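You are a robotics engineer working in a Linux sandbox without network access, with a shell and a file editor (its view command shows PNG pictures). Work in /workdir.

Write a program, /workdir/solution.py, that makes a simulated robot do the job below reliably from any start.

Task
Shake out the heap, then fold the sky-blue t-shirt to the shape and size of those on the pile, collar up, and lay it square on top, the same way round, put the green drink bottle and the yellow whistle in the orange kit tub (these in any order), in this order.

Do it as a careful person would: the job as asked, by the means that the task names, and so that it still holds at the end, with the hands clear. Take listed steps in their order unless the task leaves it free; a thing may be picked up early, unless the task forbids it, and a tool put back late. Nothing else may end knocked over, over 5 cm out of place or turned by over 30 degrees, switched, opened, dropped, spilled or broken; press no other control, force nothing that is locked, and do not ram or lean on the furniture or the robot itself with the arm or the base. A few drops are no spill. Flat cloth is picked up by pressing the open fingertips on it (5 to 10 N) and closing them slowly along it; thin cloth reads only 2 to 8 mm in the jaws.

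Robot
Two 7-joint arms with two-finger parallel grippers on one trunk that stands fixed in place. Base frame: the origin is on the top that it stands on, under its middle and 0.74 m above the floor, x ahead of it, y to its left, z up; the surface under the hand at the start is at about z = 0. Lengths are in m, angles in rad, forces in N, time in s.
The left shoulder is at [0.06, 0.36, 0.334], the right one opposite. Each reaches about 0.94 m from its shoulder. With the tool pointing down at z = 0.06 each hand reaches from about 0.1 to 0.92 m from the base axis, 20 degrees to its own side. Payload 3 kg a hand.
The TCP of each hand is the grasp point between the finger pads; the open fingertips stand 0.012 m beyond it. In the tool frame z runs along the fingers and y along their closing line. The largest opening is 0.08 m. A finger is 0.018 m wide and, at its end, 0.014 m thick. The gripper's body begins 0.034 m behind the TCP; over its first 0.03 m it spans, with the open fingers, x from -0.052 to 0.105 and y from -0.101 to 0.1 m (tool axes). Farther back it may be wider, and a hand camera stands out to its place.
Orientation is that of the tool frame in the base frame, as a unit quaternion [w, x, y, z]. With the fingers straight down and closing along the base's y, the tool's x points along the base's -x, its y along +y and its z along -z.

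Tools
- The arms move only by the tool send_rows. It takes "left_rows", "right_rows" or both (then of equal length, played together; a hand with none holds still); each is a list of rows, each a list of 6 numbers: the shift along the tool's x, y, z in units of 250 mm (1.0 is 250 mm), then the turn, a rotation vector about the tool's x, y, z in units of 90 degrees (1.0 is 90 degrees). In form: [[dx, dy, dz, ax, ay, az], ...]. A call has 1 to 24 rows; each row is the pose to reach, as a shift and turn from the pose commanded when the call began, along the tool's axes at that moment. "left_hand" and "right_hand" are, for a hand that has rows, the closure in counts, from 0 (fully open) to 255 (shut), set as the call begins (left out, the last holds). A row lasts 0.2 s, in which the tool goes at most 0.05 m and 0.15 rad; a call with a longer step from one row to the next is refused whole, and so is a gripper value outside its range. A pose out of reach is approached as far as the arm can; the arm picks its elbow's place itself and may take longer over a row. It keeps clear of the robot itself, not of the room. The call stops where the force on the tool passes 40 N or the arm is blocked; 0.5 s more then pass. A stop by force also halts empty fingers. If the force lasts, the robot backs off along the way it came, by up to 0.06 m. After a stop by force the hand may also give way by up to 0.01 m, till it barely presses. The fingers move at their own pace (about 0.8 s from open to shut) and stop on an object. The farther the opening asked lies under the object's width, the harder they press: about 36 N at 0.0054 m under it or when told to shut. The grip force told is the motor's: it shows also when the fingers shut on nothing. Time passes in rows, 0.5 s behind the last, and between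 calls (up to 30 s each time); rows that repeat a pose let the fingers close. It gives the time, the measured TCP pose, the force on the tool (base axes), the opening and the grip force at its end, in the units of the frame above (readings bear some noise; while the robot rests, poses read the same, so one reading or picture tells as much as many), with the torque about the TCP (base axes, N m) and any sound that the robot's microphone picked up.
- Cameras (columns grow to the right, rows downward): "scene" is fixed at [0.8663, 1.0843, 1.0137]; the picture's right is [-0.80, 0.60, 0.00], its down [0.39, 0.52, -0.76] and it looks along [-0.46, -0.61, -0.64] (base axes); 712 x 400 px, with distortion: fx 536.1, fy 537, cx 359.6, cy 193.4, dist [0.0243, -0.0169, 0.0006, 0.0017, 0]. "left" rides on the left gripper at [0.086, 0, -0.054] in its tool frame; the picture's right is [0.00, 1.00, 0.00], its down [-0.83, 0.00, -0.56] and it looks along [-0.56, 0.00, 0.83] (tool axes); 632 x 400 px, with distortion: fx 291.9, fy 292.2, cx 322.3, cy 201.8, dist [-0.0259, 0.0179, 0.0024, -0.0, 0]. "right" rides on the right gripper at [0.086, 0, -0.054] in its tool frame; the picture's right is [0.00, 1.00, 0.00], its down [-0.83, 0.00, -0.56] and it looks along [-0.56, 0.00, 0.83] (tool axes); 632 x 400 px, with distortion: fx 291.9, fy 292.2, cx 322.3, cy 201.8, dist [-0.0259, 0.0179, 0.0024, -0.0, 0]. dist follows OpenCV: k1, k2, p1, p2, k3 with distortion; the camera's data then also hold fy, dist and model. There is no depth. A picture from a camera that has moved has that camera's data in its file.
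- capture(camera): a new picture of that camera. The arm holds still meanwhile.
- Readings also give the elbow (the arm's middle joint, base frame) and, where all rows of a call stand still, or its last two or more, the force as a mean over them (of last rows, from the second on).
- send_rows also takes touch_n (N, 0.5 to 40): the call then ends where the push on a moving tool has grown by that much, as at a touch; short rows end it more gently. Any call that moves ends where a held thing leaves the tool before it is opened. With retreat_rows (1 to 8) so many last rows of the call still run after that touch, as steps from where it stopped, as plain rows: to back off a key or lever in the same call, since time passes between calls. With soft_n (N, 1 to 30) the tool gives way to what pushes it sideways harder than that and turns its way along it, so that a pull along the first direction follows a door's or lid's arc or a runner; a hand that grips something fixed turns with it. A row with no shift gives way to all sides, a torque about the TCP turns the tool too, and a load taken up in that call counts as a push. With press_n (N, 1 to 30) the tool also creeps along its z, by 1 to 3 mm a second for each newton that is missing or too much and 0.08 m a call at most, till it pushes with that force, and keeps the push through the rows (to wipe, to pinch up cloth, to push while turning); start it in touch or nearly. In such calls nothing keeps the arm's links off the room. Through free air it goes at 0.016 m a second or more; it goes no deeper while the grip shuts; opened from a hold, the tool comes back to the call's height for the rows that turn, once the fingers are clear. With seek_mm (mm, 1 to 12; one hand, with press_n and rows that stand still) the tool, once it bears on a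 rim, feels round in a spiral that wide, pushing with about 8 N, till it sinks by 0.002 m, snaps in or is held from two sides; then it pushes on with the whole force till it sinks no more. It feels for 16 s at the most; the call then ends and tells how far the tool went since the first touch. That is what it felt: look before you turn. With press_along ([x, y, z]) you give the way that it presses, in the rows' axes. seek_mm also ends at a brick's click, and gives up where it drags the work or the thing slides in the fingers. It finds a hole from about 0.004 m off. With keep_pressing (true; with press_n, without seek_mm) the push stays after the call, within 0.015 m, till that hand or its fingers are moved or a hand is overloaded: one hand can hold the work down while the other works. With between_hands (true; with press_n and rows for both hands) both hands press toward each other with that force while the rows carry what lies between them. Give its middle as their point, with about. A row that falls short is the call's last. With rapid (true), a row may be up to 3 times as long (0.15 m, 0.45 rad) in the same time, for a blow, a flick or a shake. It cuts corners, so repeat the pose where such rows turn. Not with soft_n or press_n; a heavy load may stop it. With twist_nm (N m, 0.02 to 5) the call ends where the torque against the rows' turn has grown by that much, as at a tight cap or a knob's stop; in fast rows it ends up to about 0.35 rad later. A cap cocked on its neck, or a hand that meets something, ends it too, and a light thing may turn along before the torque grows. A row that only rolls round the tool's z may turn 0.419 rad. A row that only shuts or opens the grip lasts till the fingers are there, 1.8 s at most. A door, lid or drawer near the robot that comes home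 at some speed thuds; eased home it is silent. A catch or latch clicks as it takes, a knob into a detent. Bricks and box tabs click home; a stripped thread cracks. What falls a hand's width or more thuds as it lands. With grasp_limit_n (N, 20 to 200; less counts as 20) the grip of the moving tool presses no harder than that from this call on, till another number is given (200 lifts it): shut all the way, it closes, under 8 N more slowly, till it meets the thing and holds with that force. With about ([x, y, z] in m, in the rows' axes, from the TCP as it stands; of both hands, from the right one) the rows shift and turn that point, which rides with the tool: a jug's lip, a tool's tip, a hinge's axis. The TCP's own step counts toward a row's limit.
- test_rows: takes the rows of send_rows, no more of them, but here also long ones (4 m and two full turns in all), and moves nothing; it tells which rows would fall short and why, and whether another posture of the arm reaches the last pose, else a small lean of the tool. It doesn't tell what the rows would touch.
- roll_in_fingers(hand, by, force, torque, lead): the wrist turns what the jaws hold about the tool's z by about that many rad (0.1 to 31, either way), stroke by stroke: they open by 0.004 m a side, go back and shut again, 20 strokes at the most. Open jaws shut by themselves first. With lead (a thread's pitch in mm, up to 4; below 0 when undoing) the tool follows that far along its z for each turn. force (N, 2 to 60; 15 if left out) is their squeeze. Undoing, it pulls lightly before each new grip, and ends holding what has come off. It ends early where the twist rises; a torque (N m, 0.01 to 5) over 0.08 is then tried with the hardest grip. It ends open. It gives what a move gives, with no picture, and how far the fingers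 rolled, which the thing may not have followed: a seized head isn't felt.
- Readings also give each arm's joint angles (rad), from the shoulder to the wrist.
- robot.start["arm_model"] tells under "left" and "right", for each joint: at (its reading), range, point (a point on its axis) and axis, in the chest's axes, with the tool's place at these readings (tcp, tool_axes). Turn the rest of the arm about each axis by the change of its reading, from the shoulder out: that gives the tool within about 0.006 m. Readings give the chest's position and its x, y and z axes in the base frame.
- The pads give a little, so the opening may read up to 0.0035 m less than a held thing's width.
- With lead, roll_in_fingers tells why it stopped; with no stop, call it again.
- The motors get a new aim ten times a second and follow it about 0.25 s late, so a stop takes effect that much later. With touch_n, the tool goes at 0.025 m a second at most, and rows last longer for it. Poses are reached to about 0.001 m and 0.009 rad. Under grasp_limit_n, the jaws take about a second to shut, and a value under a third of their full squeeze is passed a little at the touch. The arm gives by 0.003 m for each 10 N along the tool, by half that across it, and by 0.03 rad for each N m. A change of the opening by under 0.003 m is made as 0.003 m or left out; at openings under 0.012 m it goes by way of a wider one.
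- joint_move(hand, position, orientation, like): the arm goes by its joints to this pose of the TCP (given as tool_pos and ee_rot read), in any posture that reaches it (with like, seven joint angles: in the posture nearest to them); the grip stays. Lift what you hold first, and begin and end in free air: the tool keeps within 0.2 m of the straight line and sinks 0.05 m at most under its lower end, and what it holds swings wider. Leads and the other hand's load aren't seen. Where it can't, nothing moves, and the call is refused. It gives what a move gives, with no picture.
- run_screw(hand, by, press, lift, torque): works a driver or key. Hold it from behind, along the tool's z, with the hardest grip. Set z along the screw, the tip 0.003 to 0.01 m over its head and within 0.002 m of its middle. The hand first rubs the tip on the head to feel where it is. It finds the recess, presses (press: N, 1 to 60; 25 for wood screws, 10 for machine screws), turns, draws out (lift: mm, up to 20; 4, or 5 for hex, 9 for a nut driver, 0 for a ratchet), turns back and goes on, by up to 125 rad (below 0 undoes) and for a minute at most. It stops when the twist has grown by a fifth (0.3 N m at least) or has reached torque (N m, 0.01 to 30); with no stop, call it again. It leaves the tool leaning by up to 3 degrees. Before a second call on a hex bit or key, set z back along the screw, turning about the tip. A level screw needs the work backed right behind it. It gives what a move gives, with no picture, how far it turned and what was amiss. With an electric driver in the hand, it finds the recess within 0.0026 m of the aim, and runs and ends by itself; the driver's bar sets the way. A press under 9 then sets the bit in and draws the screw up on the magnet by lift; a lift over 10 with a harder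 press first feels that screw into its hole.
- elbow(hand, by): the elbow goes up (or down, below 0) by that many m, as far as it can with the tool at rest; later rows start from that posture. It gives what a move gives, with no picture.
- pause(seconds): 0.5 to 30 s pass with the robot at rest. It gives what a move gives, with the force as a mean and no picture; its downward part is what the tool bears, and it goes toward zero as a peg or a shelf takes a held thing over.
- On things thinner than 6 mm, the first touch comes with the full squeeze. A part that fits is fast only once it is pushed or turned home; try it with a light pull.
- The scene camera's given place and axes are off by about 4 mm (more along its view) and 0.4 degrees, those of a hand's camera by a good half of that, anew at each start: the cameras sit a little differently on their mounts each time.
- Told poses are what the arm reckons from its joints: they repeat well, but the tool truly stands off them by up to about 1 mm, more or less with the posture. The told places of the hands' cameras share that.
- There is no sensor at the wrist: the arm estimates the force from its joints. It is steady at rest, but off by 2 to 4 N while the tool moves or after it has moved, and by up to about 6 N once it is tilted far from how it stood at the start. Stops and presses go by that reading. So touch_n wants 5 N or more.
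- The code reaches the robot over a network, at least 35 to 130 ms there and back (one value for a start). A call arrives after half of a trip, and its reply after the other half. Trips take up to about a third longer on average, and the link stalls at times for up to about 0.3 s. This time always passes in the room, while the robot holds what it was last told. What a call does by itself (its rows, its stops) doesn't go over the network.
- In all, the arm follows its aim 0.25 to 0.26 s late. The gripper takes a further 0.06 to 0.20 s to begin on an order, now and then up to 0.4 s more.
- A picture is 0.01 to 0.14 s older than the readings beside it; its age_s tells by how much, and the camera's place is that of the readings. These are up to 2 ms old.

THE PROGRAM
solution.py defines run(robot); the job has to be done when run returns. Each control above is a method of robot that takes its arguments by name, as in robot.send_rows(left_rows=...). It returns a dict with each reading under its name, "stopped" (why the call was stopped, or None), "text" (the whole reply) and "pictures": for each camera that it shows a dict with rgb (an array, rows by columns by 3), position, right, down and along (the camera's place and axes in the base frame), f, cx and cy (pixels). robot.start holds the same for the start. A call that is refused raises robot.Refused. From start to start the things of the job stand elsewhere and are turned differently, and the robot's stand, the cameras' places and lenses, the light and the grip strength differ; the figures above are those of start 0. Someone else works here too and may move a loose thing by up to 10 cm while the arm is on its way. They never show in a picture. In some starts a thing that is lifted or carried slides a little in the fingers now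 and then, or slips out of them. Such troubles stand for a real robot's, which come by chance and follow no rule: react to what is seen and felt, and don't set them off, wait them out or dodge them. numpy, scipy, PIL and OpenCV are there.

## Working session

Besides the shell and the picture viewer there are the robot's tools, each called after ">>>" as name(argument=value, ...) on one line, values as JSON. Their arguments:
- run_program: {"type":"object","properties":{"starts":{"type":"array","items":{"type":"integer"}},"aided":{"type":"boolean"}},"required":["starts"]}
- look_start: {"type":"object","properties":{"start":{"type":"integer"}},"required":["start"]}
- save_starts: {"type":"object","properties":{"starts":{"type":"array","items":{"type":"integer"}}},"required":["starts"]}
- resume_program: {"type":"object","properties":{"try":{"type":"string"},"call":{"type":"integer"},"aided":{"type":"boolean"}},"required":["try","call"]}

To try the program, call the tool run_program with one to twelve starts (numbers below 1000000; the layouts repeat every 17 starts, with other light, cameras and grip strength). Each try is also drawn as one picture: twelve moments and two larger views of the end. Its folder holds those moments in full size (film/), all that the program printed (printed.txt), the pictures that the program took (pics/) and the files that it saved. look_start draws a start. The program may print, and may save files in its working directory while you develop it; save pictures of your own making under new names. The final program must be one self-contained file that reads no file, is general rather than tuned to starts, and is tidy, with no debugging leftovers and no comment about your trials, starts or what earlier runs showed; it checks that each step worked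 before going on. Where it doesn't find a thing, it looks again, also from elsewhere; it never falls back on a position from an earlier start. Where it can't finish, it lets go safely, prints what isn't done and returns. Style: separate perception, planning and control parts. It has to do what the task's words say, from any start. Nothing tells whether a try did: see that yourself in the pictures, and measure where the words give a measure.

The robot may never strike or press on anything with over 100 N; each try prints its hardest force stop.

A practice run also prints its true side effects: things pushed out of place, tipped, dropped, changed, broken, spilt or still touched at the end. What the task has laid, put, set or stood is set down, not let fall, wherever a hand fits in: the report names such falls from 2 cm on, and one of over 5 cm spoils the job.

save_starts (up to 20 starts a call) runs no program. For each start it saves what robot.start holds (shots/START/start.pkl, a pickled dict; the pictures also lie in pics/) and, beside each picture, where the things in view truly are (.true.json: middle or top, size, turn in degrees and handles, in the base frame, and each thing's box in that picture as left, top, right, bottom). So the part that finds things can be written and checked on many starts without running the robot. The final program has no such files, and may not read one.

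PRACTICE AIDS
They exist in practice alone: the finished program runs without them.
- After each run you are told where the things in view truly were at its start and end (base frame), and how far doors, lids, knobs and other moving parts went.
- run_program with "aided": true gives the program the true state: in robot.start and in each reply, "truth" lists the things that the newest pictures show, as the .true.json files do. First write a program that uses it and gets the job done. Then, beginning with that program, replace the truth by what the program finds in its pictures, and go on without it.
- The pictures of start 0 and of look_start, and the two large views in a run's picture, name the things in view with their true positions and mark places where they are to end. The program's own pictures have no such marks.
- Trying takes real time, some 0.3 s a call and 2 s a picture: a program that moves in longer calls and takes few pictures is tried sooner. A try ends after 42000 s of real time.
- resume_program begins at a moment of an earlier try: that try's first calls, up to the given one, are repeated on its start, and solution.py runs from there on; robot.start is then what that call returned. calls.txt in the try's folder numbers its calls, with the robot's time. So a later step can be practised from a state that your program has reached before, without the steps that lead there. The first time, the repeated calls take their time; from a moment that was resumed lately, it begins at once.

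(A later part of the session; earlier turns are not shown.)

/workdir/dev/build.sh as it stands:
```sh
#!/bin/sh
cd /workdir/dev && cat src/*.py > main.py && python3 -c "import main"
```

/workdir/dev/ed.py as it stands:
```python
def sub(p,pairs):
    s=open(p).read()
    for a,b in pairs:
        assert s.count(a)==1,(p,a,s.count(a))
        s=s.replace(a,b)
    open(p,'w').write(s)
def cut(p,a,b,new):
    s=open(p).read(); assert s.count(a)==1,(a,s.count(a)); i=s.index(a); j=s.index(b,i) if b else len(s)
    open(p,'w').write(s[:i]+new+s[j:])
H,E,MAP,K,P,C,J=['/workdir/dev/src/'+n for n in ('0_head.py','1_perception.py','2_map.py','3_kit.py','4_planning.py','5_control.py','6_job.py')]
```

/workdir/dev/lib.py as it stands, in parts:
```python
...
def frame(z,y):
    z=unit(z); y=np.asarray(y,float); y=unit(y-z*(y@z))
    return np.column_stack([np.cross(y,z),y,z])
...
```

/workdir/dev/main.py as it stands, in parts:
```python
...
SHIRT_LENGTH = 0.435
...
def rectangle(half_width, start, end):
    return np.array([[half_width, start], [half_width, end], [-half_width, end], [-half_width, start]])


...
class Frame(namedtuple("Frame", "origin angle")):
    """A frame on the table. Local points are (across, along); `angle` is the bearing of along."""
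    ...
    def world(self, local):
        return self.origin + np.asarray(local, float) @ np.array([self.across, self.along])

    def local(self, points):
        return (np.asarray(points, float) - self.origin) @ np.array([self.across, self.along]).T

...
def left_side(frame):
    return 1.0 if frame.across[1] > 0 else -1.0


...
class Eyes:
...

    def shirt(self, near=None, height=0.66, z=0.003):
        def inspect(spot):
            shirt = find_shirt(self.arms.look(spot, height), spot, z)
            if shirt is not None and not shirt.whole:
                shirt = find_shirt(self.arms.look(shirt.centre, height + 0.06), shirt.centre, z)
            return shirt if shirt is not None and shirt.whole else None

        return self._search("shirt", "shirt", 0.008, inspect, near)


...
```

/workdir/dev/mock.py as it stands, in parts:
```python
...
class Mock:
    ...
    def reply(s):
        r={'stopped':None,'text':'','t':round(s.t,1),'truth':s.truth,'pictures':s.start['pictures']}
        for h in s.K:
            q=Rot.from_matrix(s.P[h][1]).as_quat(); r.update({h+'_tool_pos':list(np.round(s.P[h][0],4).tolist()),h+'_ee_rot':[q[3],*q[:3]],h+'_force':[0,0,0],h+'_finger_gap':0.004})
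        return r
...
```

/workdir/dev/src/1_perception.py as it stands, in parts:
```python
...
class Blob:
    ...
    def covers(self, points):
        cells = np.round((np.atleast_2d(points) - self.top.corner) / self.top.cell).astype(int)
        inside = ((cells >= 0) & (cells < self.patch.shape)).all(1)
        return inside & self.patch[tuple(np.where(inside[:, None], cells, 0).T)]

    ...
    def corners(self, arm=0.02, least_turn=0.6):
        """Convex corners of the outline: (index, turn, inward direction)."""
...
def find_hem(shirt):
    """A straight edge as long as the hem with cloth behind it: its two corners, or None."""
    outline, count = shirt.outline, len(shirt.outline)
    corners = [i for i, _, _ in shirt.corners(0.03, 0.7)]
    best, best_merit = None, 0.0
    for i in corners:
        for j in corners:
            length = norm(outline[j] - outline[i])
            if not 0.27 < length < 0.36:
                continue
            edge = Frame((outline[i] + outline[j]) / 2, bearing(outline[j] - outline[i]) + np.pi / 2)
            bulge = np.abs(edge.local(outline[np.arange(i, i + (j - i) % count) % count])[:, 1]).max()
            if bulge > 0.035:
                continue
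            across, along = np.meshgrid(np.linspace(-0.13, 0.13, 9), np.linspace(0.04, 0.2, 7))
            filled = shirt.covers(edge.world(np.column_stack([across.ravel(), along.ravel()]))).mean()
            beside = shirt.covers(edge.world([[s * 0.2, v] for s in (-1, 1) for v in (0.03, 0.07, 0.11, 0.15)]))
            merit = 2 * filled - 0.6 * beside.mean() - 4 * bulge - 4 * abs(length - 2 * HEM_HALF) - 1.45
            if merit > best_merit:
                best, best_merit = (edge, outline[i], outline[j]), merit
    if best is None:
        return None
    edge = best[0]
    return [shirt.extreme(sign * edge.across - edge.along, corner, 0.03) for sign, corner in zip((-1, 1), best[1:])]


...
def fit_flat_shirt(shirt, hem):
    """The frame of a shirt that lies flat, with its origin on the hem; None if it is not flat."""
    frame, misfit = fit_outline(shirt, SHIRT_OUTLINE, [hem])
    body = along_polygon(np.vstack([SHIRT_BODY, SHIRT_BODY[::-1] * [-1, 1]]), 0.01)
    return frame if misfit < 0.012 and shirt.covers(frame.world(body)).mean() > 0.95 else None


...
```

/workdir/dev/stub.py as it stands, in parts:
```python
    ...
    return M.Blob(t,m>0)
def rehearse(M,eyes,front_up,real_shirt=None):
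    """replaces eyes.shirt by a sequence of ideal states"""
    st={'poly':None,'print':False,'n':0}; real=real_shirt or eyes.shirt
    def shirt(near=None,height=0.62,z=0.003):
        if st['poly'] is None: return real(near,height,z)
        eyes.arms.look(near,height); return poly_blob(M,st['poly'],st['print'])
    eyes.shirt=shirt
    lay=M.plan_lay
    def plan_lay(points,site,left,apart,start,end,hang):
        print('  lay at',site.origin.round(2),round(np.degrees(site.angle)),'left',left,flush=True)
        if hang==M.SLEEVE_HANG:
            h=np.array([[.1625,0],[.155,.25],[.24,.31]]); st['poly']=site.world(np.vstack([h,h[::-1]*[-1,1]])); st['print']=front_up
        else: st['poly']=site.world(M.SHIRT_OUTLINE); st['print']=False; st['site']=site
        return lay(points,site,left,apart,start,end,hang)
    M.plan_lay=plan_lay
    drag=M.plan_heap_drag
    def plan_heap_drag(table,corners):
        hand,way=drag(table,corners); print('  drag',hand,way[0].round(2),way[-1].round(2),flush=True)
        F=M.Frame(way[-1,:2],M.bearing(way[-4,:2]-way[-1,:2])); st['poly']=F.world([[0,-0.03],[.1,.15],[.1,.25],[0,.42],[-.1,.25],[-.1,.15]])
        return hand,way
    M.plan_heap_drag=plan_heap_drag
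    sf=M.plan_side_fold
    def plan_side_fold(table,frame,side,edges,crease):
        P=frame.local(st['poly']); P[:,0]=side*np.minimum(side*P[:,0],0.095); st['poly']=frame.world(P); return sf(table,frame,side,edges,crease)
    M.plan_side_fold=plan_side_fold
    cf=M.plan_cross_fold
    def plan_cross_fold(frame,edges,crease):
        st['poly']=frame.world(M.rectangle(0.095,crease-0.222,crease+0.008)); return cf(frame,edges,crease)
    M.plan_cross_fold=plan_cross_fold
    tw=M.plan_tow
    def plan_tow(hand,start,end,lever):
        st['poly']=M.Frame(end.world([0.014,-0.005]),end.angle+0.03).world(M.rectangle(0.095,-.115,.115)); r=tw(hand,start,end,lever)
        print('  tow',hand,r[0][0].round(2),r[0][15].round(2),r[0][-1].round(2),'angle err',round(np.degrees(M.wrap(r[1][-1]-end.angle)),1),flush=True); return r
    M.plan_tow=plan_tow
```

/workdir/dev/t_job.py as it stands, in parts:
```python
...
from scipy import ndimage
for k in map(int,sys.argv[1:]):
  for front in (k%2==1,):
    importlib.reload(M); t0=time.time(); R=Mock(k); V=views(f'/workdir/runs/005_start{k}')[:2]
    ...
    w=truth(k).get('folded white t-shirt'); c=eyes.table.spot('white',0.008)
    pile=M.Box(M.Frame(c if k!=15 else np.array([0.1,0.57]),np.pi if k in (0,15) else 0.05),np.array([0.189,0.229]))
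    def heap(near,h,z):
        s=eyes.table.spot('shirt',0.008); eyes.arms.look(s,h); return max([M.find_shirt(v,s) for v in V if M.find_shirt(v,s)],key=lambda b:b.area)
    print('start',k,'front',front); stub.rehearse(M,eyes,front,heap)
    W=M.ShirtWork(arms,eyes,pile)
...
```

```bash
cd /workdir/dev; python3 - <<'EOF'
from ed import *
sub(E,[("corners = [i for i, _, _ in shirt.corners(0.03, 0.7)]","corners = {i for arm in (0.03, 0.05) for i, _, _ in shirt.corners(arm, 0.65)}"),
("""    return frame if misfit < 0.012 and shirt.covers(frame.world(body)).mean() > 0.95 else None
""","""    collar_out = frame.local(shirt.outline)[:, 1].max() - frame.local(hem.origin)[1] > SHIRT_LENGTH - 0.017
    return frame if misfit < 0.012 and collar_out and shirt.covers(frame.world(body)).mean() > 0.95 else None
""")])
s=open('stub.py').read()
a=s.index("    lay=M.plan_lay"); b=s.index("    drag=M.plan_heap_drag")
s=s[:a]+'''    lay=M.plan_lay
    def plan_lay(grips,site,apart,end,direction,hang):
        print('  lay at',site.origin.round(2),round(np.degrees(site.angle)),flush=True)
        if hang==M.SLEEVE_HANG:
            h=np.array([[.1625,0],[.155,.25],[.24,.29]]); st['poly']=site.world(np.vstack([h,h[::-1]*[-1,1]])); st['print']=(M.left_side(site)>0)!=far
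            apart=(apart[0],0.44)
        else: st['poly']=site.world(M.SHIRT_OUTLINE); st['print']=False; st['site']=site
        return lay(grips,site,apart,end,direction,hang)
    M.plan_lay=plan_lay
    M.shows_print=lambda s,h:st['print']
'''+s[b:]
s=s.replace("def rehearse(M,eyes,front_up,","def rehearse(M,eyes,far,").replace("height=0.62","height=0.66")
a=s.index("    tw=M.plan_tow")
s=s[:a]+'''    tw=M.plan_carry
    def plan_carry(table,package,support,end):
        st['poly']=M.Frame(end.world([0.004,-0.002]),end.angle+0.01).world(M.rectangle(0.095,-.115,.115)); r=tw(table,package,support,end)
        print('  carry',r[0],r[1][0].round(2),r[1][-1].round(2),flush=True); return r
    M.plan_carry=plan_carry
'''
open('stub.py','w').write(s)
s=open('mock.py').read()
s=s.replace("h+'_force':[0,0,0],","h+'_force':[0,0,0],h+'_joint angles':list(s.q[h]),")
open('mock.py','w').write(s)
s=open('t_job.py').read()
s=s.replace("for front in (k%2==1,):","for front in (False,True):").replace("np.pi if k in (0,15) else 0.05","np.pi if k in (0,15) else PA.get(k,0.05)").replace("for k in map","PA={2:-0.1,3:0.35,5:-0.15,6:0.2,8:0.05,13:0.1,16:-0.23}\nfor k in map").replace("'front',front","'far',front")
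open('t_job.py','w').write(s)
EOF
cd ..; sh dev/build.sh; cd dev; (python3 t_job.py 0 2 3 5 6 7 > /tmp/a.txt 2>&1 &) ; python3 t_job.py 8 10 11 13 15 16 > /tmp/b.txt 2>&1; sleep 5; cat /tmp/a.txt /tmp/b.txt | cut -c1-420
```

```text
start 0 far False
  drag left [0.29 0.6  0.01 0.83 0.  ] [0.42 0.08 0.03 0.83 0.  ]
  lay at [0.6  0.29] 170
  lay at [ 0.31 -0.03] 22
  carry left [ 0.48  0.04  0.01 -1.18  0.  ] [0.04 0.58 0.08 1.57 0.  ]
  calls 52 t 119 cpu 4 bad 0 []
start 0 far True
  drag left [0.29 0.6  0.01 0.83 0.  ] [0.42 0.08 0.03 0.83 0.  ]
  lay at [0.6  0.29] 170
  lay at [0.64 0.18] -135
  carry left [ 0.51  0.05  0.01 -3.93  0.  ] [0.04 0.58 0.08 1.57 0.  ]
  calls 53 t 125 cpu 3 bad 0 []
start 2 far False
  lay at [0.52 0.08] -120
  lay at [0.26 0.04] -30
  carry right [ 0.42 -0.06  0.01  1.05  0.  ] [ 0.55 -0.5   0.08  1.47  0.  ]
  calls 47 t 108 cpu 3 bad 0 []
start 2 far True
  lay at [0.52 0.08] -120
  lay at [ 0.47 -0.19] 128
  carry right [ 0.35 -0.04  0.01  0.65  0.  ] [ 0.55 -0.5   0.08 -1.67  0.  ]
  calls 46 t 110 cpu 3 bad 0 []
start 3 far False
  lay at [0.42 0.31] 0
  lay at [0.25 0.08] -30
  carry right [ 0.41 -0.02  0.01  1.05  0.  ] [ 0.64 -0.36  0.08  1.92  0.  ]
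  calls 47 t 108 cpu 3 bad 0 []
start 3 far True
  lay at [0.42 0.31] 0
  lay at [ 0.63 -0.11] 150
  carry right [ 0.47 -0.02  0.01  1.05  0.  ] [ 0.64 -0.36  0.08 -1.22  0.  ]
  calls 47 t 107 cpu 3 bad 0 []
start 5 far False
  lay at [ 0.56 -0.01] 160
  lay at [ 0.26 -0.08] 22
  carry right [ 0.43 -0.01  0.01  1.96  0.  ] [ 0.65 -0.38  0.08  1.42  0.  ]
  calls 46 t 105 cpu 3 bad 0 []
start 5 far True
  lay at [ 0.56 -0.01] 160
  lay at [ 0.63 -0.07] 150
  carry right [0.47 0.02 0.01 1.05 0.  ] [ 0.65 -0.38  0.08 -1.72  0.  ]
  calls 46 t 109 cpu 3 bad 0 []
start 6 far False
  lay at [ 0.55 -0.02] -160
  lay at [0.26 0.04] -30
  carry right [ 0.42 -0.06  0.01  1.05  0.  ] [ 0.64 -0.44  0.08  1.77  0.  ]
  calls 47 t 107 cpu 3 bad 0 []
start 6 far True
  lay at [ 0.55 -0.02] -160
  lay at [0.63 0.03] -150
  carry right [ 0.47 -0.06  0.01 -1.05  0.  ] [ 0.64 -0.44  0.08  1.77  0.  ]
  calls 47 t 108 cpu 3 bad 0 []
start 7 far False
  lay at [0.55 0.03] 160
  lay at [ 0.25 -0.05] 22
  carry right [0.42 0.02 0.01 1.96 0.  ] [ 0.58 -0.33  0.08  1.62  0.  ]
  calls 46 t 106 cpu 3 bad 0 []
start 7 far True
  lay at [0.55 0.03] 160
  lay at [0.67 0.  ] 157
  carry right [0.5  0.07 0.01 1.18 0.  ] [ 0.58 -0.33  0.08 -1.52  0.  ]
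  calls 46 t 111 cpu 3 bad 0 []
start 8 far False
  lay at [ 0.65 -0.08] 170
  lay at [0.29 0.07] -22
  carry right [ 0.46 -0.01  0.01  1.17  0.  ] [ 0.54 -0.44  0.08  1.62  0.  ]
  calls 46 t 105 cpu 3 bad 0 []
start 8 far True
  lay at [ 0.65 -0.08] 170
  lay at [ 0.63 -0.1 ] 150
  carry right [ 0.47 -0.01  0.01  1.05  0.  ] [ 0.54 -0.44  0.08 -1.52  0.  ]
  calls 46 t 107 cpu 3 bad 0 []
start 10 far False
  drag right [ 0.35 -0.48  0.01  0.35  0.  ] [0.37 0.12 0.03 0.35 0.  ]
  lay at [0.5  0.09] -120
  lay at [0.25 0.03] -22
  carry right [ 0.42 -0.05  0.01  1.17  0.  ] [ 0.62 -0.45  0.08  1.62  0.  ]
  calls 54 t 119 cpu 3 bad 0 []
start 10 far True
  drag right [ 0.35 -0.48  0.01  0.35  0.  ] [0.37 0.12 0.03 0.35 0.  ]
  lay at [0.5  0.09] -120
  lay at [ 0.47 -0.28] 120
  carry right [ 0.37 -0.12  0.01  0.53  0.  ] [ 0.62 -0.45  0.08 -1.52  0.  ]
  calls 54 t 122 cpu 3 bad 0 []
start 11 far False
  drag right [ 0.35 -0.4   0.01  0.5   0.  ] [0.32 0.2  0.03 0.5  0.  ]
  lay at [0.54 0.02] -160
  lay at [0.26 0.09] -22
  carry right [0.43 0.01 0.01 1.17 0.  ] [ 0.65 -0.37  0.08  1.62  0.  ]
  calls 54 t 119 cpu 3 bad 0 []
start 11 far True
  drag right [ 0.35 -0.4   0.01  0.5   0.  ] [0.32 0.2  0.03 0.5  0.  ]
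  lay at [0.54 0.02] -160
  lay at [ 0.47 -0.19] 128
  carry right [ 0.35 -0.04  0.01  0.65  0.  ] [ 0.65 -0.37  0.08 -1.52  0.  ]
  calls 54 t 122 cpu 3 bad 0 []
start 13 far False
  lay at [0.41 0.31] 0
  lay at [0.24 0.08] -30
  carry right [ 0.4  -0.02  0.01  1.05  0.  ] [ 0.66 -0.37  0.08  1.67  0.  ]
  calls 46 t 107 cpu 3 bad 0 []
start 13 far True
  lay at [0.41 0.31] 0
  lay at [ 0.63 -0.08] 150
  carry right [0.47 0.01 0.01 1.05 0.  ] [ 0.66 -0.37  0.08 -1.47  0.  ]
  calls 46 t 108 cpu 3 bad 0 []
start 15 far False
  drag left [0.4  0.69 0.01 0.39 0.  ] [0.32 0.04 0.03 0.39 0.  ]
  lay at [0.56 0.31] 170
  lay at [ 0.25 -0.04] 30
  carry left [ 0.41  0.05  0.01 -1.04  0.  ] [0.02 0.57 0.08 1.57 0.  ]
  calls 54 t 119 cpu 3 bad 0 []
start 15 far True
  drag left [0.4  0.69 0.01 0.39 0.  ] [0.32 0.04 0.03 0.39 0.  ]
  lay at [0.56 0.31] 170
  lay at [0.58 0.19] -135
  carry left [ 0.45  0.06  0.01 -3.93  0.  ] [0.02 0.57 0.08 1.57 0.  ]
  calls 55 t 127 cpu 3 bad 0 []
start 16 far False
  lay at [0.43 0.31] 0
  lay at [0.27 0.11] -30
  carry right [0.43 0.01 0.01 1.05 0.  ] [ 0.59 -0.42  0.08  1.34  0.  ]
  calls 46 t 107 cpu 3 bad 0 []
start 16 far True
  lay at [0.43 0.31] 0
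  lay at [ 0.63 -0.09] 150
  carry right [0.47 0.   0.01 1.05 0.  ] [ 0.59 -0.42  0.08 -1.8   0.  ]
  calls 46 t 108 cpu 3 bad 0 []
```

```bash
cd /workdir/dev; wc -l src/*.py; cat src/0_head.py; cat src/4_planning.py
```

```text
  124 src/0_head.py
  307 src/1_perception.py
   69 src/2_map.py
   75 src/3_kit.py
  371 src/4_planning.py
  263 src/5_control.py
  335 src/6_job.py
 1544 total
"""Shake out and fold a t-shirt, lay it on the pile, and pack the kit tub.

Parts: geometry, perception (hand cameras), planning, control, and the job itself.
Lengths are in m and angles in rad, in the base frame unless noted otherwise.
"""
from collections import namedtuple

import cv2
import numpy as np
from scipy import ndimage
from scipy.optimize import least_squares
from scipy.spatial import cKDTree
from scipy.spatial.transform import Rotation

# --- The robot ---
HANDS = ("left", "right")
SIDE = {"left": 1.0, "right": -1.0}
SHOULDER = {"left": np.array([0.06, 0.36]), "right": np.array([0.06, -0.36])}
SHOULDER_Z = 0.334
REACH = (0.29, 0.79)        # from the shoulder's axis, fingers straight down
SHOULDER_ROOM = 0.24        # what a wrist keeps from the other shoulder's axis
TRUNK_ROOM = 0.14           # ... and from the trunk's
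FULL_GAP = 0.08
TIP = 0.012                 # the fingertips stand this far beyond the TCP
CAMERA_PLACE = np.array([0.086, 0.0, -0.054])
CAMERA_TILT = np.arctan2(0.56, 0.83)
# The hand's body from above, as discs: (along the heading, along the closing line, radius).
HAND_BODY = np.array([[0, -0.08, 0.03], [0, -0.04, 0.032], [0, 0.04, 0.032], [0, 0.08, 0.03],
                      [0.028, 0, 0.028], [-0.045, 0, 0.025], [-0.082, 0, 0.026]])

# --- The things ---
LAYER = 0.0022              # thickness of the cloth
HEM_HALF = 0.1625
SHIRT_LENGTH = 0.435
# One half of the flat shirt: (across, along from the hem to the collar).
SHIRT_HALF = np.array([[HEM_HALF, 0.0], [0.162, 0.25], [0.2, 0.245], [0.238, 0.335],
                       [0.15, 0.402], [0.055, SHIRT_LENGTH], [0.02, 0.42]])
SHIRT_OUTLINE = np.vstack([SHIRT_HALF, SHIRT_HALF[::-1] * [-1, 1]])
# ... and the part of it that has to be there for the shirt to count as flat.
SHIRT_BODY = np.array([[0.145, 0.012], [0.145, 0.25], [0.135, 0.37], [0.06, 0.408], [0.02, 0.39]])
CORNER_INSET = 0.013        # from a corner along the edge to the middle of the fingers
PILE_TOP = 0.05
TUB_SIZE = (0.16, 0.12)
TUB_RIM = 0.058
TUB_FLOOR = 0.012
BOARD_TOP = 0.008
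BOTTLE_RADIUS = 0.027
BOTTLE_PROFILE = ((0.002, 0.026), (0.1, BOTTLE_RADIUS), (0.128, 0.02), (0.14, 0.006))   # (height, radius)
BOTTLE_MIDDLE, BOTTLE_CAP = 0.06, 0.124


class Trouble(Exception):
    """A step did not work and cannot be repeated."""


class Spoilt(Exception):
    """The shirt has to be spread out again."""


# =============================================================================
# Geometry
# =============================================================================

def unit(v):
    return np.asarray(v, float) / max(np.linalg.norm(v), 1e-9)


def norm(v):
    return float(np.linalg.norm(v))


def bearing(v):
    return float(np.arctan2(v[1], v[0]))


def toward(angle):
    return np.array([np.cos(angle), np.sin(angle)])


def wrap(angle):
    return (angle + np.pi) % (2 * np.pi) - np.pi


def at(point, z):
    return np.array([point[0], point[1], z])


def other(hand):
    return "right" if hand == "left" else "left"


def rectangle(half_width, start, end):
    return np.array([[half_width, start], [half_width, end], [-half_width, end], [-half_width, start]])


def along_polygon(corners, spacing):
    """Points spread evenly along a closed polygon."""
    closed = np.vstack([corners, corners[:1]])
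    run = np.r_[0, np.cumsum(np.linalg.norm(np.diff(closed, axis=0), axis=1))]
    steps = np.linspace(0, run[-1], max(int(run[-1] / spacing), 4), endpoint=False)
    return np.column_stack([np.interp(steps, run, closed[:, k]) for k in (0, 1)])


class Frame(namedtuple("Frame", "origin angle")):
    """A frame on the table. Local points are (across, along); `angle` is the bearing of along."""

    @property
    def along(self):
        return toward(self.angle)

    @property
    def across(self):
        return toward(self.angle - np.pi / 2)

    def world(self, local):
        return self.origin + np.asarray(local, float) @ np.array([self.across, self.along])

    def local(self, points):
        return (np.asarray(points, float) - self.origin) @ np.array([self.across, self.along]).T

    def shifted(self, across, along):
        return Frame(self.world([across, along]), self.angle)


# =============================================================================
# Planning
# =============================================================================
# A hand's way is an array of waypoints (x, y, z, yaw, pitch). Yaw is the heading, square to the
# closing line and away from the camera; pitch tips the fingers toward the heading.

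SAFE_Z = 0.19               # clears the standing bottle
PINCH_Z = TIP + 0.0013      # the fingertips bear on one layer of cloth, but never on the bare table
PINCH_GAP = 0.034           # opening for a pinch at an edge
PINCH_OUTSIDE = 0.003       # the outer finger comes down this far outside the edge
PINCH_GIVE = 0.0017
FOLD_SLACK = 0.007          # cloth that a fold's bend takes up
COMB_HEIGHT = 0.005
COMB_GAP = 0.018
COMB_LENGTH = 0.04
HEAP_GAP = 0.05
HEM_HANG = 0.43             # how far the shirt hangs down from its hem
SLEEVE_HANG = 0.34          # ... and from its sleeves
LAY_LEAD = 0.03
WIDEST_SPAN = 0.56
SIDE_ARC, CROSS_ARC = 0.95, 0.8
CARRY_GAP, CARRY_ACROSS, CARRY_LEAD, CARRY_DROOP, CARRY_END_Z = 0.04, 0.0, 0.02, 0.03, 0.026
CARRY_SPEED, CARRY_COMB, NUDGES = 0.12, 0.04, 2
LAY_SPEED, FOLD_SPEED = 0.3, 0.2
SIDE_BEND, CROSS_BEND = 0.005, 0.012
SIZE_TOLERANCE = 0.022


def waypoint(point, z, yaw, pitch=0.0):
    return np.array([point[0], point[1], z, yaw, pitch])


def pinch_depth(gap=None):
    """How far inside the edge the cloth is held after a pinch."""
    return (PINCH_GAP if gap is None else gap) - PINCH_OUTSIDE


def reach_margin(hand, points, spare=0.0):
    """How far inside the hand's reach the points are; `spare` is what leaning the hand may add."""
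    points = np.asarray(points)[..., :2]
    own, foreign = (np.linalg.norm(points - SHOULDER[h], axis=-1) for h in (hand, other(hand)))
    free = np.min([own - REACH[0], REACH[1] - own, foreign - SHOULDER_ROOM], axis=0) + spare
    return np.minimum(free, np.linalg.norm(points, axis=-1) - TRUNK_ROOM)


def arm_clearance(hand, point, obstacle):
    """How far an obstacle stays from the upper part of the arm whose hand is at a point."""
    arm, offset = 0.7 * (point - SHOULDER[hand]), obstacle - SHOULDER[hand]
    nearest = np.clip((offset * arm).sum(-1) / (arm * arm).sum(-1), 0, 1)[..., None] * arm
    return np.linalg.norm(offset - nearest, axis=-1)


def pair_margin(left, right, spare=0.0, clearance=0.18):
    """Margin for both hands to be at their points at once, without the arms meeting."""
    apart = np.linalg.norm(left - right, axis=-1)
    uncrossed = left[..., 1] - right[..., 1] + np.interp(apart, [0.15, 0.28], [-0.07, 0.06])
    return np.min([reach_margin("left", left, spare), reach_margin("right", right, spare), uncrossed,
                   arm_clearance("left", left, right) - clearance,
                   arm_clearance("right", right, left) - clearance], axis=0)


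def share(first, second, spare=0.0):
    """Which hand takes which of two points: the hands in the points' order, and the margin."""
    return max((HANDS, float(pair_margin(first, second, spare))),
               (HANDS[::-1], float(pair_margin(second, first, spare))), key=lambda choice: choice[1])


def within_wrist(hand, way):
    """The way with its yaws unwrapped and placed best in the wrist's range, and the margin left."""
    way = np.array(way, float)
    way[:, 3] = np.unwrap(way[:, 3])
    offset = way[:, :2] - SHOULDER[hand]
    turn = way[:, 3] - np.unwrap(np.arctan2(offset[:, 1], offset[:, 0])) + SIDE[hand] * 0.83
    shift = -2 * np.pi * np.round((turn.max() + turn.min()) / (4 * np.pi))
    way[:, 3] += shift
    return way, 2.75 - np.abs(turn + shift).max()


def best_heading(table, hand, way, yaws):
    """The way turned by that of the yaws which suits the wrist and the surroundings best."""
    def merit(yaw):
        turned, margin = within_wrist(hand, way + [0, 0, 0, yaw, 0])
        low = [table.hand_clearance(w[:2], w[3]) for w in turned if w[2] < 0.025]
        return min([0.1 * margin, 0.025] + low) - 0.002 * yaws.index(yaw)

    return within_wrist(hand, way + [0, 0, 0, max(yaws, key=merit), 0])[0]


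def facing_pair(middle, axis, apart, z):
    """Waypoints of two hands that face each other; `axis` is the bearing from right to left."""
    return {hand: waypoint(middle + SIDE[hand] * apart / 2 * toward(axis), z, axis - np.pi * (hand == "left"))
            for hand in HANDS}


def pair_ways(pairs):
    return {hand: within_wrist(hand, [pair[hand] for pair in pairs])[0] for hand in HANDS}


def pair_axis(left, right):
    return np.pi / 2 + wrap(bearing(left - right) - np.pi / 2)


# --- Where to lay the shirt ---

class Sites:
    """Margins for a shirt frame of one bearing, for many places of its origin at once.

    `left` is the sign of `across` on which the left hand works.
    """

    GRID = np.stack(np.meshgrid(np.arange(0.12, 0.75, 0.01), np.arange(-0.4, 0.45, 0.01)), -1).reshape(-1, 2)

    def __init__(self, table, angle, origins=GRID):
        self.table, self.angle, self.origins = table, angle, origins
        self.frame = Frame(np.zeros(2), angle)
        self.left = left_side(self.frame)

    def place(self, across, along):
        return self.origins + self.frame.world([across, along])

    def cloth(self, polygon):
        points = np.vstack([polygon, along_polygon(polygon, 0.05)])
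        return np.min([self.table.room(self.table.cloth_room, self.place(*p)) for p in points], axis=0)

    def hand(self, across, along, yaws):
        return 0.01 + np.max([self.table.hand_clearance(self.place(across, along), self.angle + yaw)
                              for yaw in yaws], axis=0)

    def pair(self, across, along, spare, clearance=0.18):
        return pair_margin(self.place(self.left * across, along), self.place(-self.left * across, along), spare, clearance)

    def facing(self, across, along, spare=0.02):
        """Two hands that face each other across the shirt, down at the table."""
        return np.min([self.pair(across, along, spare)]
                      + [self.hand(s * across, along, [s * np.pi / 2]) for s in (-1, 1)], axis=0)

    def aloft(self, across, alongs):
        return np.min([self.pair(across, along, 0.06, 0.225) for along in alongs], axis=0)

    def folding(self):
        """The least margin over all that the hands do to fold a shirt lying here."""
        margins = [self.facing(0.078, along) for along in (0.4, -0.02)]
        margins.append(self.cloth(rectangle(0.09, -0.04, 0.0)))
        for s in (-1, 1):
            hems = np.array([self.place(s * across, 0.015) for across in (0.145, 0.01)])
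            sleeves = np.array([self.place(s * across, 0.32) for across in (0.215, -0.05)])
            margins += [np.maximum(pair_margin(hems, sleeves, 0.02).min(0), pair_margin(sleeves, hems, 0.02).min(0)),
                        self.hand(s * 0.145, 0.015, [0, np.pi]), self.hand(s * 0.215, 0.32, [0, np.pi])]
        return np.min(margins, axis=0)

    def hem_lay(self):
        return np.min([self.cloth(SHIRT_OUTLINE), self.facing(0.15, 0.0),
                       self.aloft(0.15, (0.25, pinch_depth() + HEM_HANG + LAY_LEAD))], axis=0)

    def sleeve_lay(self):
        outline = np.vstack([rectangle(0.17, -0.03, 0.28), [[-0.24, 0.28], [0.24, 0.28]]])
        return np.min([self.cloth(outline), self.facing(0.215, 0.28, 0.04), self.facing(0.15, 0.02, 0.0),
                       self.aloft(0.215, (0.05, 0.28 - SLEEVE_HANG - LAY_LEAD))], axis=0)


def left_side(frame):
    return 1.0 if frame.across[1] > 0 else -1.0


def best_site(table, angles, margin):
    """The frame, at one of the bearings, where a margin (a function of `Sites`) is widest."""
    choices = []
    for angle in angles:
        sites = Sites(table, wrap(angle))
        margins = margin(sites)
        choices.append((margins.max(), Frame(sites.origins[np.argmax(margins)], sites.angle)))
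    return max(choices, key=lambda choice: choice[0])[1]


def plan_folding_site(table, left):
    """Where to lay the shirt by its hem for folding: hem near for `left` < 0, hem far otherwise."""
    angles = np.radians(np.arange(-75, 76, 7.5)) + np.pi * (left > 0)
    return best_site(table, angles, lambda sites: np.minimum(sites.folding(), sites.hem_lay()))


def plan_first_site(table):
    """Where to lay the shirt by its sleeves."""
    angles = np.radians(np.arange(-60, 61, 10))
    return best_site(table, np.r_[angles, angles + np.pi], Sites.sleeve_lay)


def plan_lay(grips, site, apart, end, direction, hang):
    """Ways for two hands that take cloth at `grips`, shake it out and trail it flat onto a site.

    The hands travel in the `direction` (a sign) along the site and stop at `end`; `apart` is their
    distance before and after the stretch. The stages: pinch, lift, stretch, shake, lay.
    """
    points, left = {hand: grip[:2] for hand, grip in grips.items()}, left_side(site)
    first, last = pair_axis(points["left"], points["right"]), pair_axis(site.world([left, 0]), site.world([-left, 0]))
    middle, span = (points["left"] + points["right"]) / 2, norm(points["left"] - points["right"])

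    def station(t):
        return site.world([0, end - direction * (1 - t) * (hang + LAY_LEAD)])

    over, top = station(0.3), hang + 0.06
    turns = np.linspace(0, 1, 2 + int(abs(last - first) / 0.3))[1:]
    lift = [facing_pair(middle, first, span, 0.12), facing_pair(middle, first, apart[0], hang + 0.02)]
    lift += [facing_pair(middle + t * (over - middle), first + t * (last - first), apart[0], top) for t in turns]
    shake = [facing_pair(over, last, apart[1], top + rise) for rise in (0.09, -0.01, 0.08, 0.0)]
    lay = [facing_pair(station(t), last, apart[1], z)
           for t, z in ((0, hang + 0.03), (0.9, 0.058), (1, TIP + COMB_HEIGHT + LAYER))]
    stages = [[grips], lift, [facing_pair(over, last, apart[1], top)], shake + lay]
    ways = pair_ways([pair for stage in stages for pair in stage])
    ends = np.cumsum([len(stage) for stage in stages])
    return [{hand: way[end - len(stage):end] for hand, way in ways.items()} for stage, end in zip(stages, ends)]


def narrowed(ways, apart):
    """The ways of two hands, brought no farther apart than that."""
    span = ways["left"][:, :2] - ways["right"][:, :2]
    excess = span * np.maximum(1 - apart / np.linalg.norm(span, axis=1, keepdims=True), 0) / 2
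    return {hand: way - SIDE[hand] * np.pad(excess, ((0, 0), (0, 3))) for hand, way in ways.items()}


# --- Heap, folds and carry ---

def plan_pair_grips(table, points, turns=(0,)):
    """Waypoints for two hands to pinch at points, facing each other but for a turn; and the margin."""
    axis, grips = pair_axis(points["left"], points["right"]), {}
    margins = [pair_margin(points["left"], points["right"], 0.02)]
    for hand, point in points.items():
        yaws = [axis - np.pi * (hand == "left") + turn for turn in turns]
        rooms = [min(table.hand_clearance(point, yaw) + 0.012, 0.02) for yaw in yaws]
        grips[hand] = waypoint(point, TIP, yaws[int(np.argmax(rooms))])
        margins += [max(rooms), table.room(table.finger_room, point) - 0.015]
    return grips, float(min(margins))


def plan_heap_drag(table, corners):
    """One hand draws the heap by a corner to where both hands can take it."""
    t = np.linspace(0, 1, 14)[:, None]
    heights = np.r_[TIP, np.full(len(t) - 2, 0.07), 0.03]
    ends = [np.array([x, y]) for x in np.arange(0.32, 0.53, 0.05) for y in np.arange(-0.2, 0.21, 0.04)]
    choices = []
    for corner, inward in corners:
        start = corner + 0.03 * inward
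        hand = choose_hand(start)

        def merit(track):
            behind = np.linalg.norm(track - track[-1], axis=1)
            tails = [track[np.argmin(np.abs(behind - length))] for length in (0.3, 0.43)]
            grips = [plan_pair_grips(table, dict(zip(share(tail, track[-1])[0], (tail, track[-1])))) for tail in tails]
            return (min(grips[0][1], grips[1][1], reach_margin(hand, track, 0.06).min())
                    + 0.1 * np.minimum(table.room(table.cloth_room, track[2:]), 0.14).mean()
                    + 0.1 * min(*table.room(table.cloth_room, np.array(tails + [track[-1]])), 0.16))

        track = max((start + t * (end - start) + np.sin(np.pi * t) * bow * toward(bearing(end - start) + np.pi / 2)
                     for end in ends for bow in (-0.12, -0.06, 0, 0.06, 0.12)), key=merit)
        yaws = [bearing(inward) + flip + turn for turn in (0, 0.4, -0.4, 0.8, -0.8, 1.2, -1.2) for flip in (0, np.pi)]
        way = best_heading(table, hand, np.array([waypoint(p, z, 0.0) for p, z in zip(track, heights)]), yaws)
        margin = min(reach_margin(hand, start, 0.03), table.hand_clearance(start, way[0, 3]) + 0.01, 0.03)
        choices.append((margin - 0.02 * norm(start - table.middle), hand, way))
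    return max(choices, key=lambda choice: choice[0])[1:]


def fold_arc(start, end, height, land_z, count):
    """Waypoints (yaw still zero) that turn a flap over without pulling at the cloth under it."""
    t = np.linspace(0, 1, count + 1)
    z = TIP + LAYER + height * (1 - np.abs(2 * t - 1) ** 1.5) + t * (land_z - TIP - LAYER)
    return np.array([waypoint(start + s * (end - start), h, 0.0) for s, h in zip(t, z)])


def plan_side_fold(table, frame, side, edges, crease):
    """Ways that fold one side in at across = side * crease; `edges` are its hem and sleeve points."""
    hands, _ = share(*edges, 0.02)
    ways = {}
    for hand, edge, facing in zip(hands, edges, (0.0, np.pi)):
        across, along = frame.local(edge)
        flap = side * across - pinch_depth() - crease
        start, end = (frame.world([side * u, along]) for u in (crease + flap, crease - flap + FOLD_SLACK))
        arc = fold_arc(start, end, SIDE_ARC * flap, TIP + COMB_HEIGHT + 2 * LAYER, 8)
        ways[hand] = best_heading(table, hand, arc, [frame.angle + facing, frame.angle + facing + np.pi])
    return ways


def plan_cross_fold(frame, edges, crease):
    """Ways that fold the collar end over at along = crease; `edges` are the two shoulder points."""
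    hands, _ = share(*edges, 0.02)
    ways = {}
    for hand, edge in zip(hands, edges):
        across, along = frame.local(edge)
        flap = along - pinch_depth() - crease
        start, end = (frame.world([across, v]) for v in (crease + flap, crease - flap + 2.5 * FOLD_SLACK))
        arc = fold_arc(start, end, CROSS_ARC * flap, TIP + COMB_HEIGHT + 4 * LAYER, 14)
        ways[hand] = within_wrist(hand, arc + [0, 0, 0, frame.angle + np.sign(across) * np.pi / 2, 0.2])[0]
    return ways


def plan_carry(table, package, support, goal):
    """The hand and its way that lifts the folded shirt by its fold and trails it down on the pile."""
    length = package.size[1]
    side = -np.sign(goal.local(package.frame.origin)[0]) * CARRY_ACROSS
    lever = np.array([side * (package.size[0] / 2 - 0.025), length / 2 - pinch_depth(CARRY_GAP)])
    hand = choose_hand(package.frame.world(lever), goal.world(lever))
    tail = np.array([-side * package.size[0] / 2, -length / 2]) - lever
    hang = norm(tail) + TIP + CARRY_DROOP
    back = unit(tail) * (hang + CARRY_LEAD)
    top = PILE_TOP + hang + 0.02
    first, last = package.frame.world(lever + 0.5 * back), goal.world(lever + back)
    track = [(package.frame.world(lever), support + TIP, 0), (package.frame.world(lever + 0.1 * back), support + 0.06, 0),
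             (first, top, 0), ((first + last) / 2, top, 0.5), (last, top, 1),
             (goal.world(lever + 0.08 * back), PILE_TOP + CARRY_END_Z + 0.02, 1), (goal.world(lever), PILE_TOP + CARRY_END_Z, 1)]
    turn = wrap(goal.angle - package.frame.angle)
    ways = [within_wrist(hand, [waypoint(point, z, package.frame.angle + grip + t * whole) for point, z, t in track])
            for whole in (turn, turn - 2 * np.pi * np.sign(turn)) for grip in (-np.pi / 2, np.pi / 2)]

    def merit(choice):
        way, margin = choice
        outward = way[-1, :2] - SHOULDER[hand]
        facing = np.cos(way[-1, 3] - bearing(outward)) * (norm(outward) < REACH[0])
        return (min(0.1 * margin, table.hand_clearance(way[0, :2], way[0, 3]) + 0.02, 0.015)
                + 0.01 * facing - 0.001 * abs(way[-1, 3] - way[0, 3]))

    return hand, max(ways, key=merit)[0]


def plan_pull(table, hand, package, lever, normal, track, angles, heights):
    """A way that takes the folded shirt at `lever`, closing along `normal`, and draws it along a track."""
    way = np.array([waypoint(p, z, angle - angles[0]) for p, z, angle in zip(track, heights, angles)])
    yaw = bearing(package.frame.world(normal) - package.frame.origin) + np.pi / 2
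    return best_heading(table, hand, way, [yaw, yaw + np.pi])


# --- The kit ---

def choose_hand(*points):
    return max(HANDS, key=lambda hand: min(reach_margin(hand, point) for point in points))


def plan_parking(table, bottle, tub, keep_off):
    """A free place for the bottle, far from where the shirt is handled."""
    spots = table.xy[table.of("table") & table.on_table]
    margins = [table.room(table.cloth_room, spots) - 0.065, table.room(table.hand_room, spots) - 0.11, spots[:, 0] - 0.2]
    margins += [np.linalg.norm(spots - point, axis=1) - distance for point, distance in keep_off]
    merits = [np.minimum(np.min(margins + [reach_margin(hand, spots) - 0.01], axis=0), 0.015)
              + min(reach_margin(hand, bottle, 0.02), 0) + 0.01 * (hand == choose_hand(tub)) for hand in HANDS]
    return spots[np.argmax(np.max(merits, axis=0) + 0.15 * np.abs(spots[:, 1] - table.middle[1]))]


def any_way_round(point):
    return [Frame(point, k * np.pi / 4) for k in range(8)]


def tub_places(tub, item, whistle):
    """Frames for a thing in the tub: the whistle goes into a corner, the bottle clear of it."""
    if whistle is None:
        return [Frame(tub.world([u * 0.017, v * 0.034]), tub.angle + np.pi * (v < 0)) for u in (-1, 1) for v in (-1, 1)]
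    u, v = np.where(tub.local(whistle.frame.origin) < 0, -1, 1)
    if item.standing:
        return [Frame(tub.world([-u * 0.006, -v * 0.028]), angle) for angle in np.arange(12) * np.pi / 6]
    return [Frame(tub.world([-u * 0.001, -v * 0.004]), bearing(tub.world([-u * 0.38, v * 0.92]) - tub.origin))]


def plan_transfers(table, item, places):
    """Ways to take a thing to one of the places, best first: (hand, grasp and release waypoints)."""
    choices = []
    for hand in HANDS:
        for yaw in item.frame.angle + np.arange(0, 8, 1 if item.standing else 4) * np.pi / 4:
            for place in places:
                way, margin = within_wrist(hand, [waypoint(item.frame.origin, item.z, yaw), waypoint(
                    place.origin, item.z, yaw + wrap(place.angle - item.frame.angle))])
                room = table.hand_clearance(way[0, :2], way[0, 3]) if item.z < 0.02 else 1.0
                outward = sum(np.cos(w[3] - bearing(w[:2] - SHOULDER[hand])) for w in way)
                choices.append((min(0.1 * margin, reach_margin(hand, way).min(), 0.03) + 0.2 * min(room, 0.01)
                                + 0.002 * outward, hand, way))
    return [choice[1:] for choice in sorted(choices, key=lambda choice: -choice[0])]
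```

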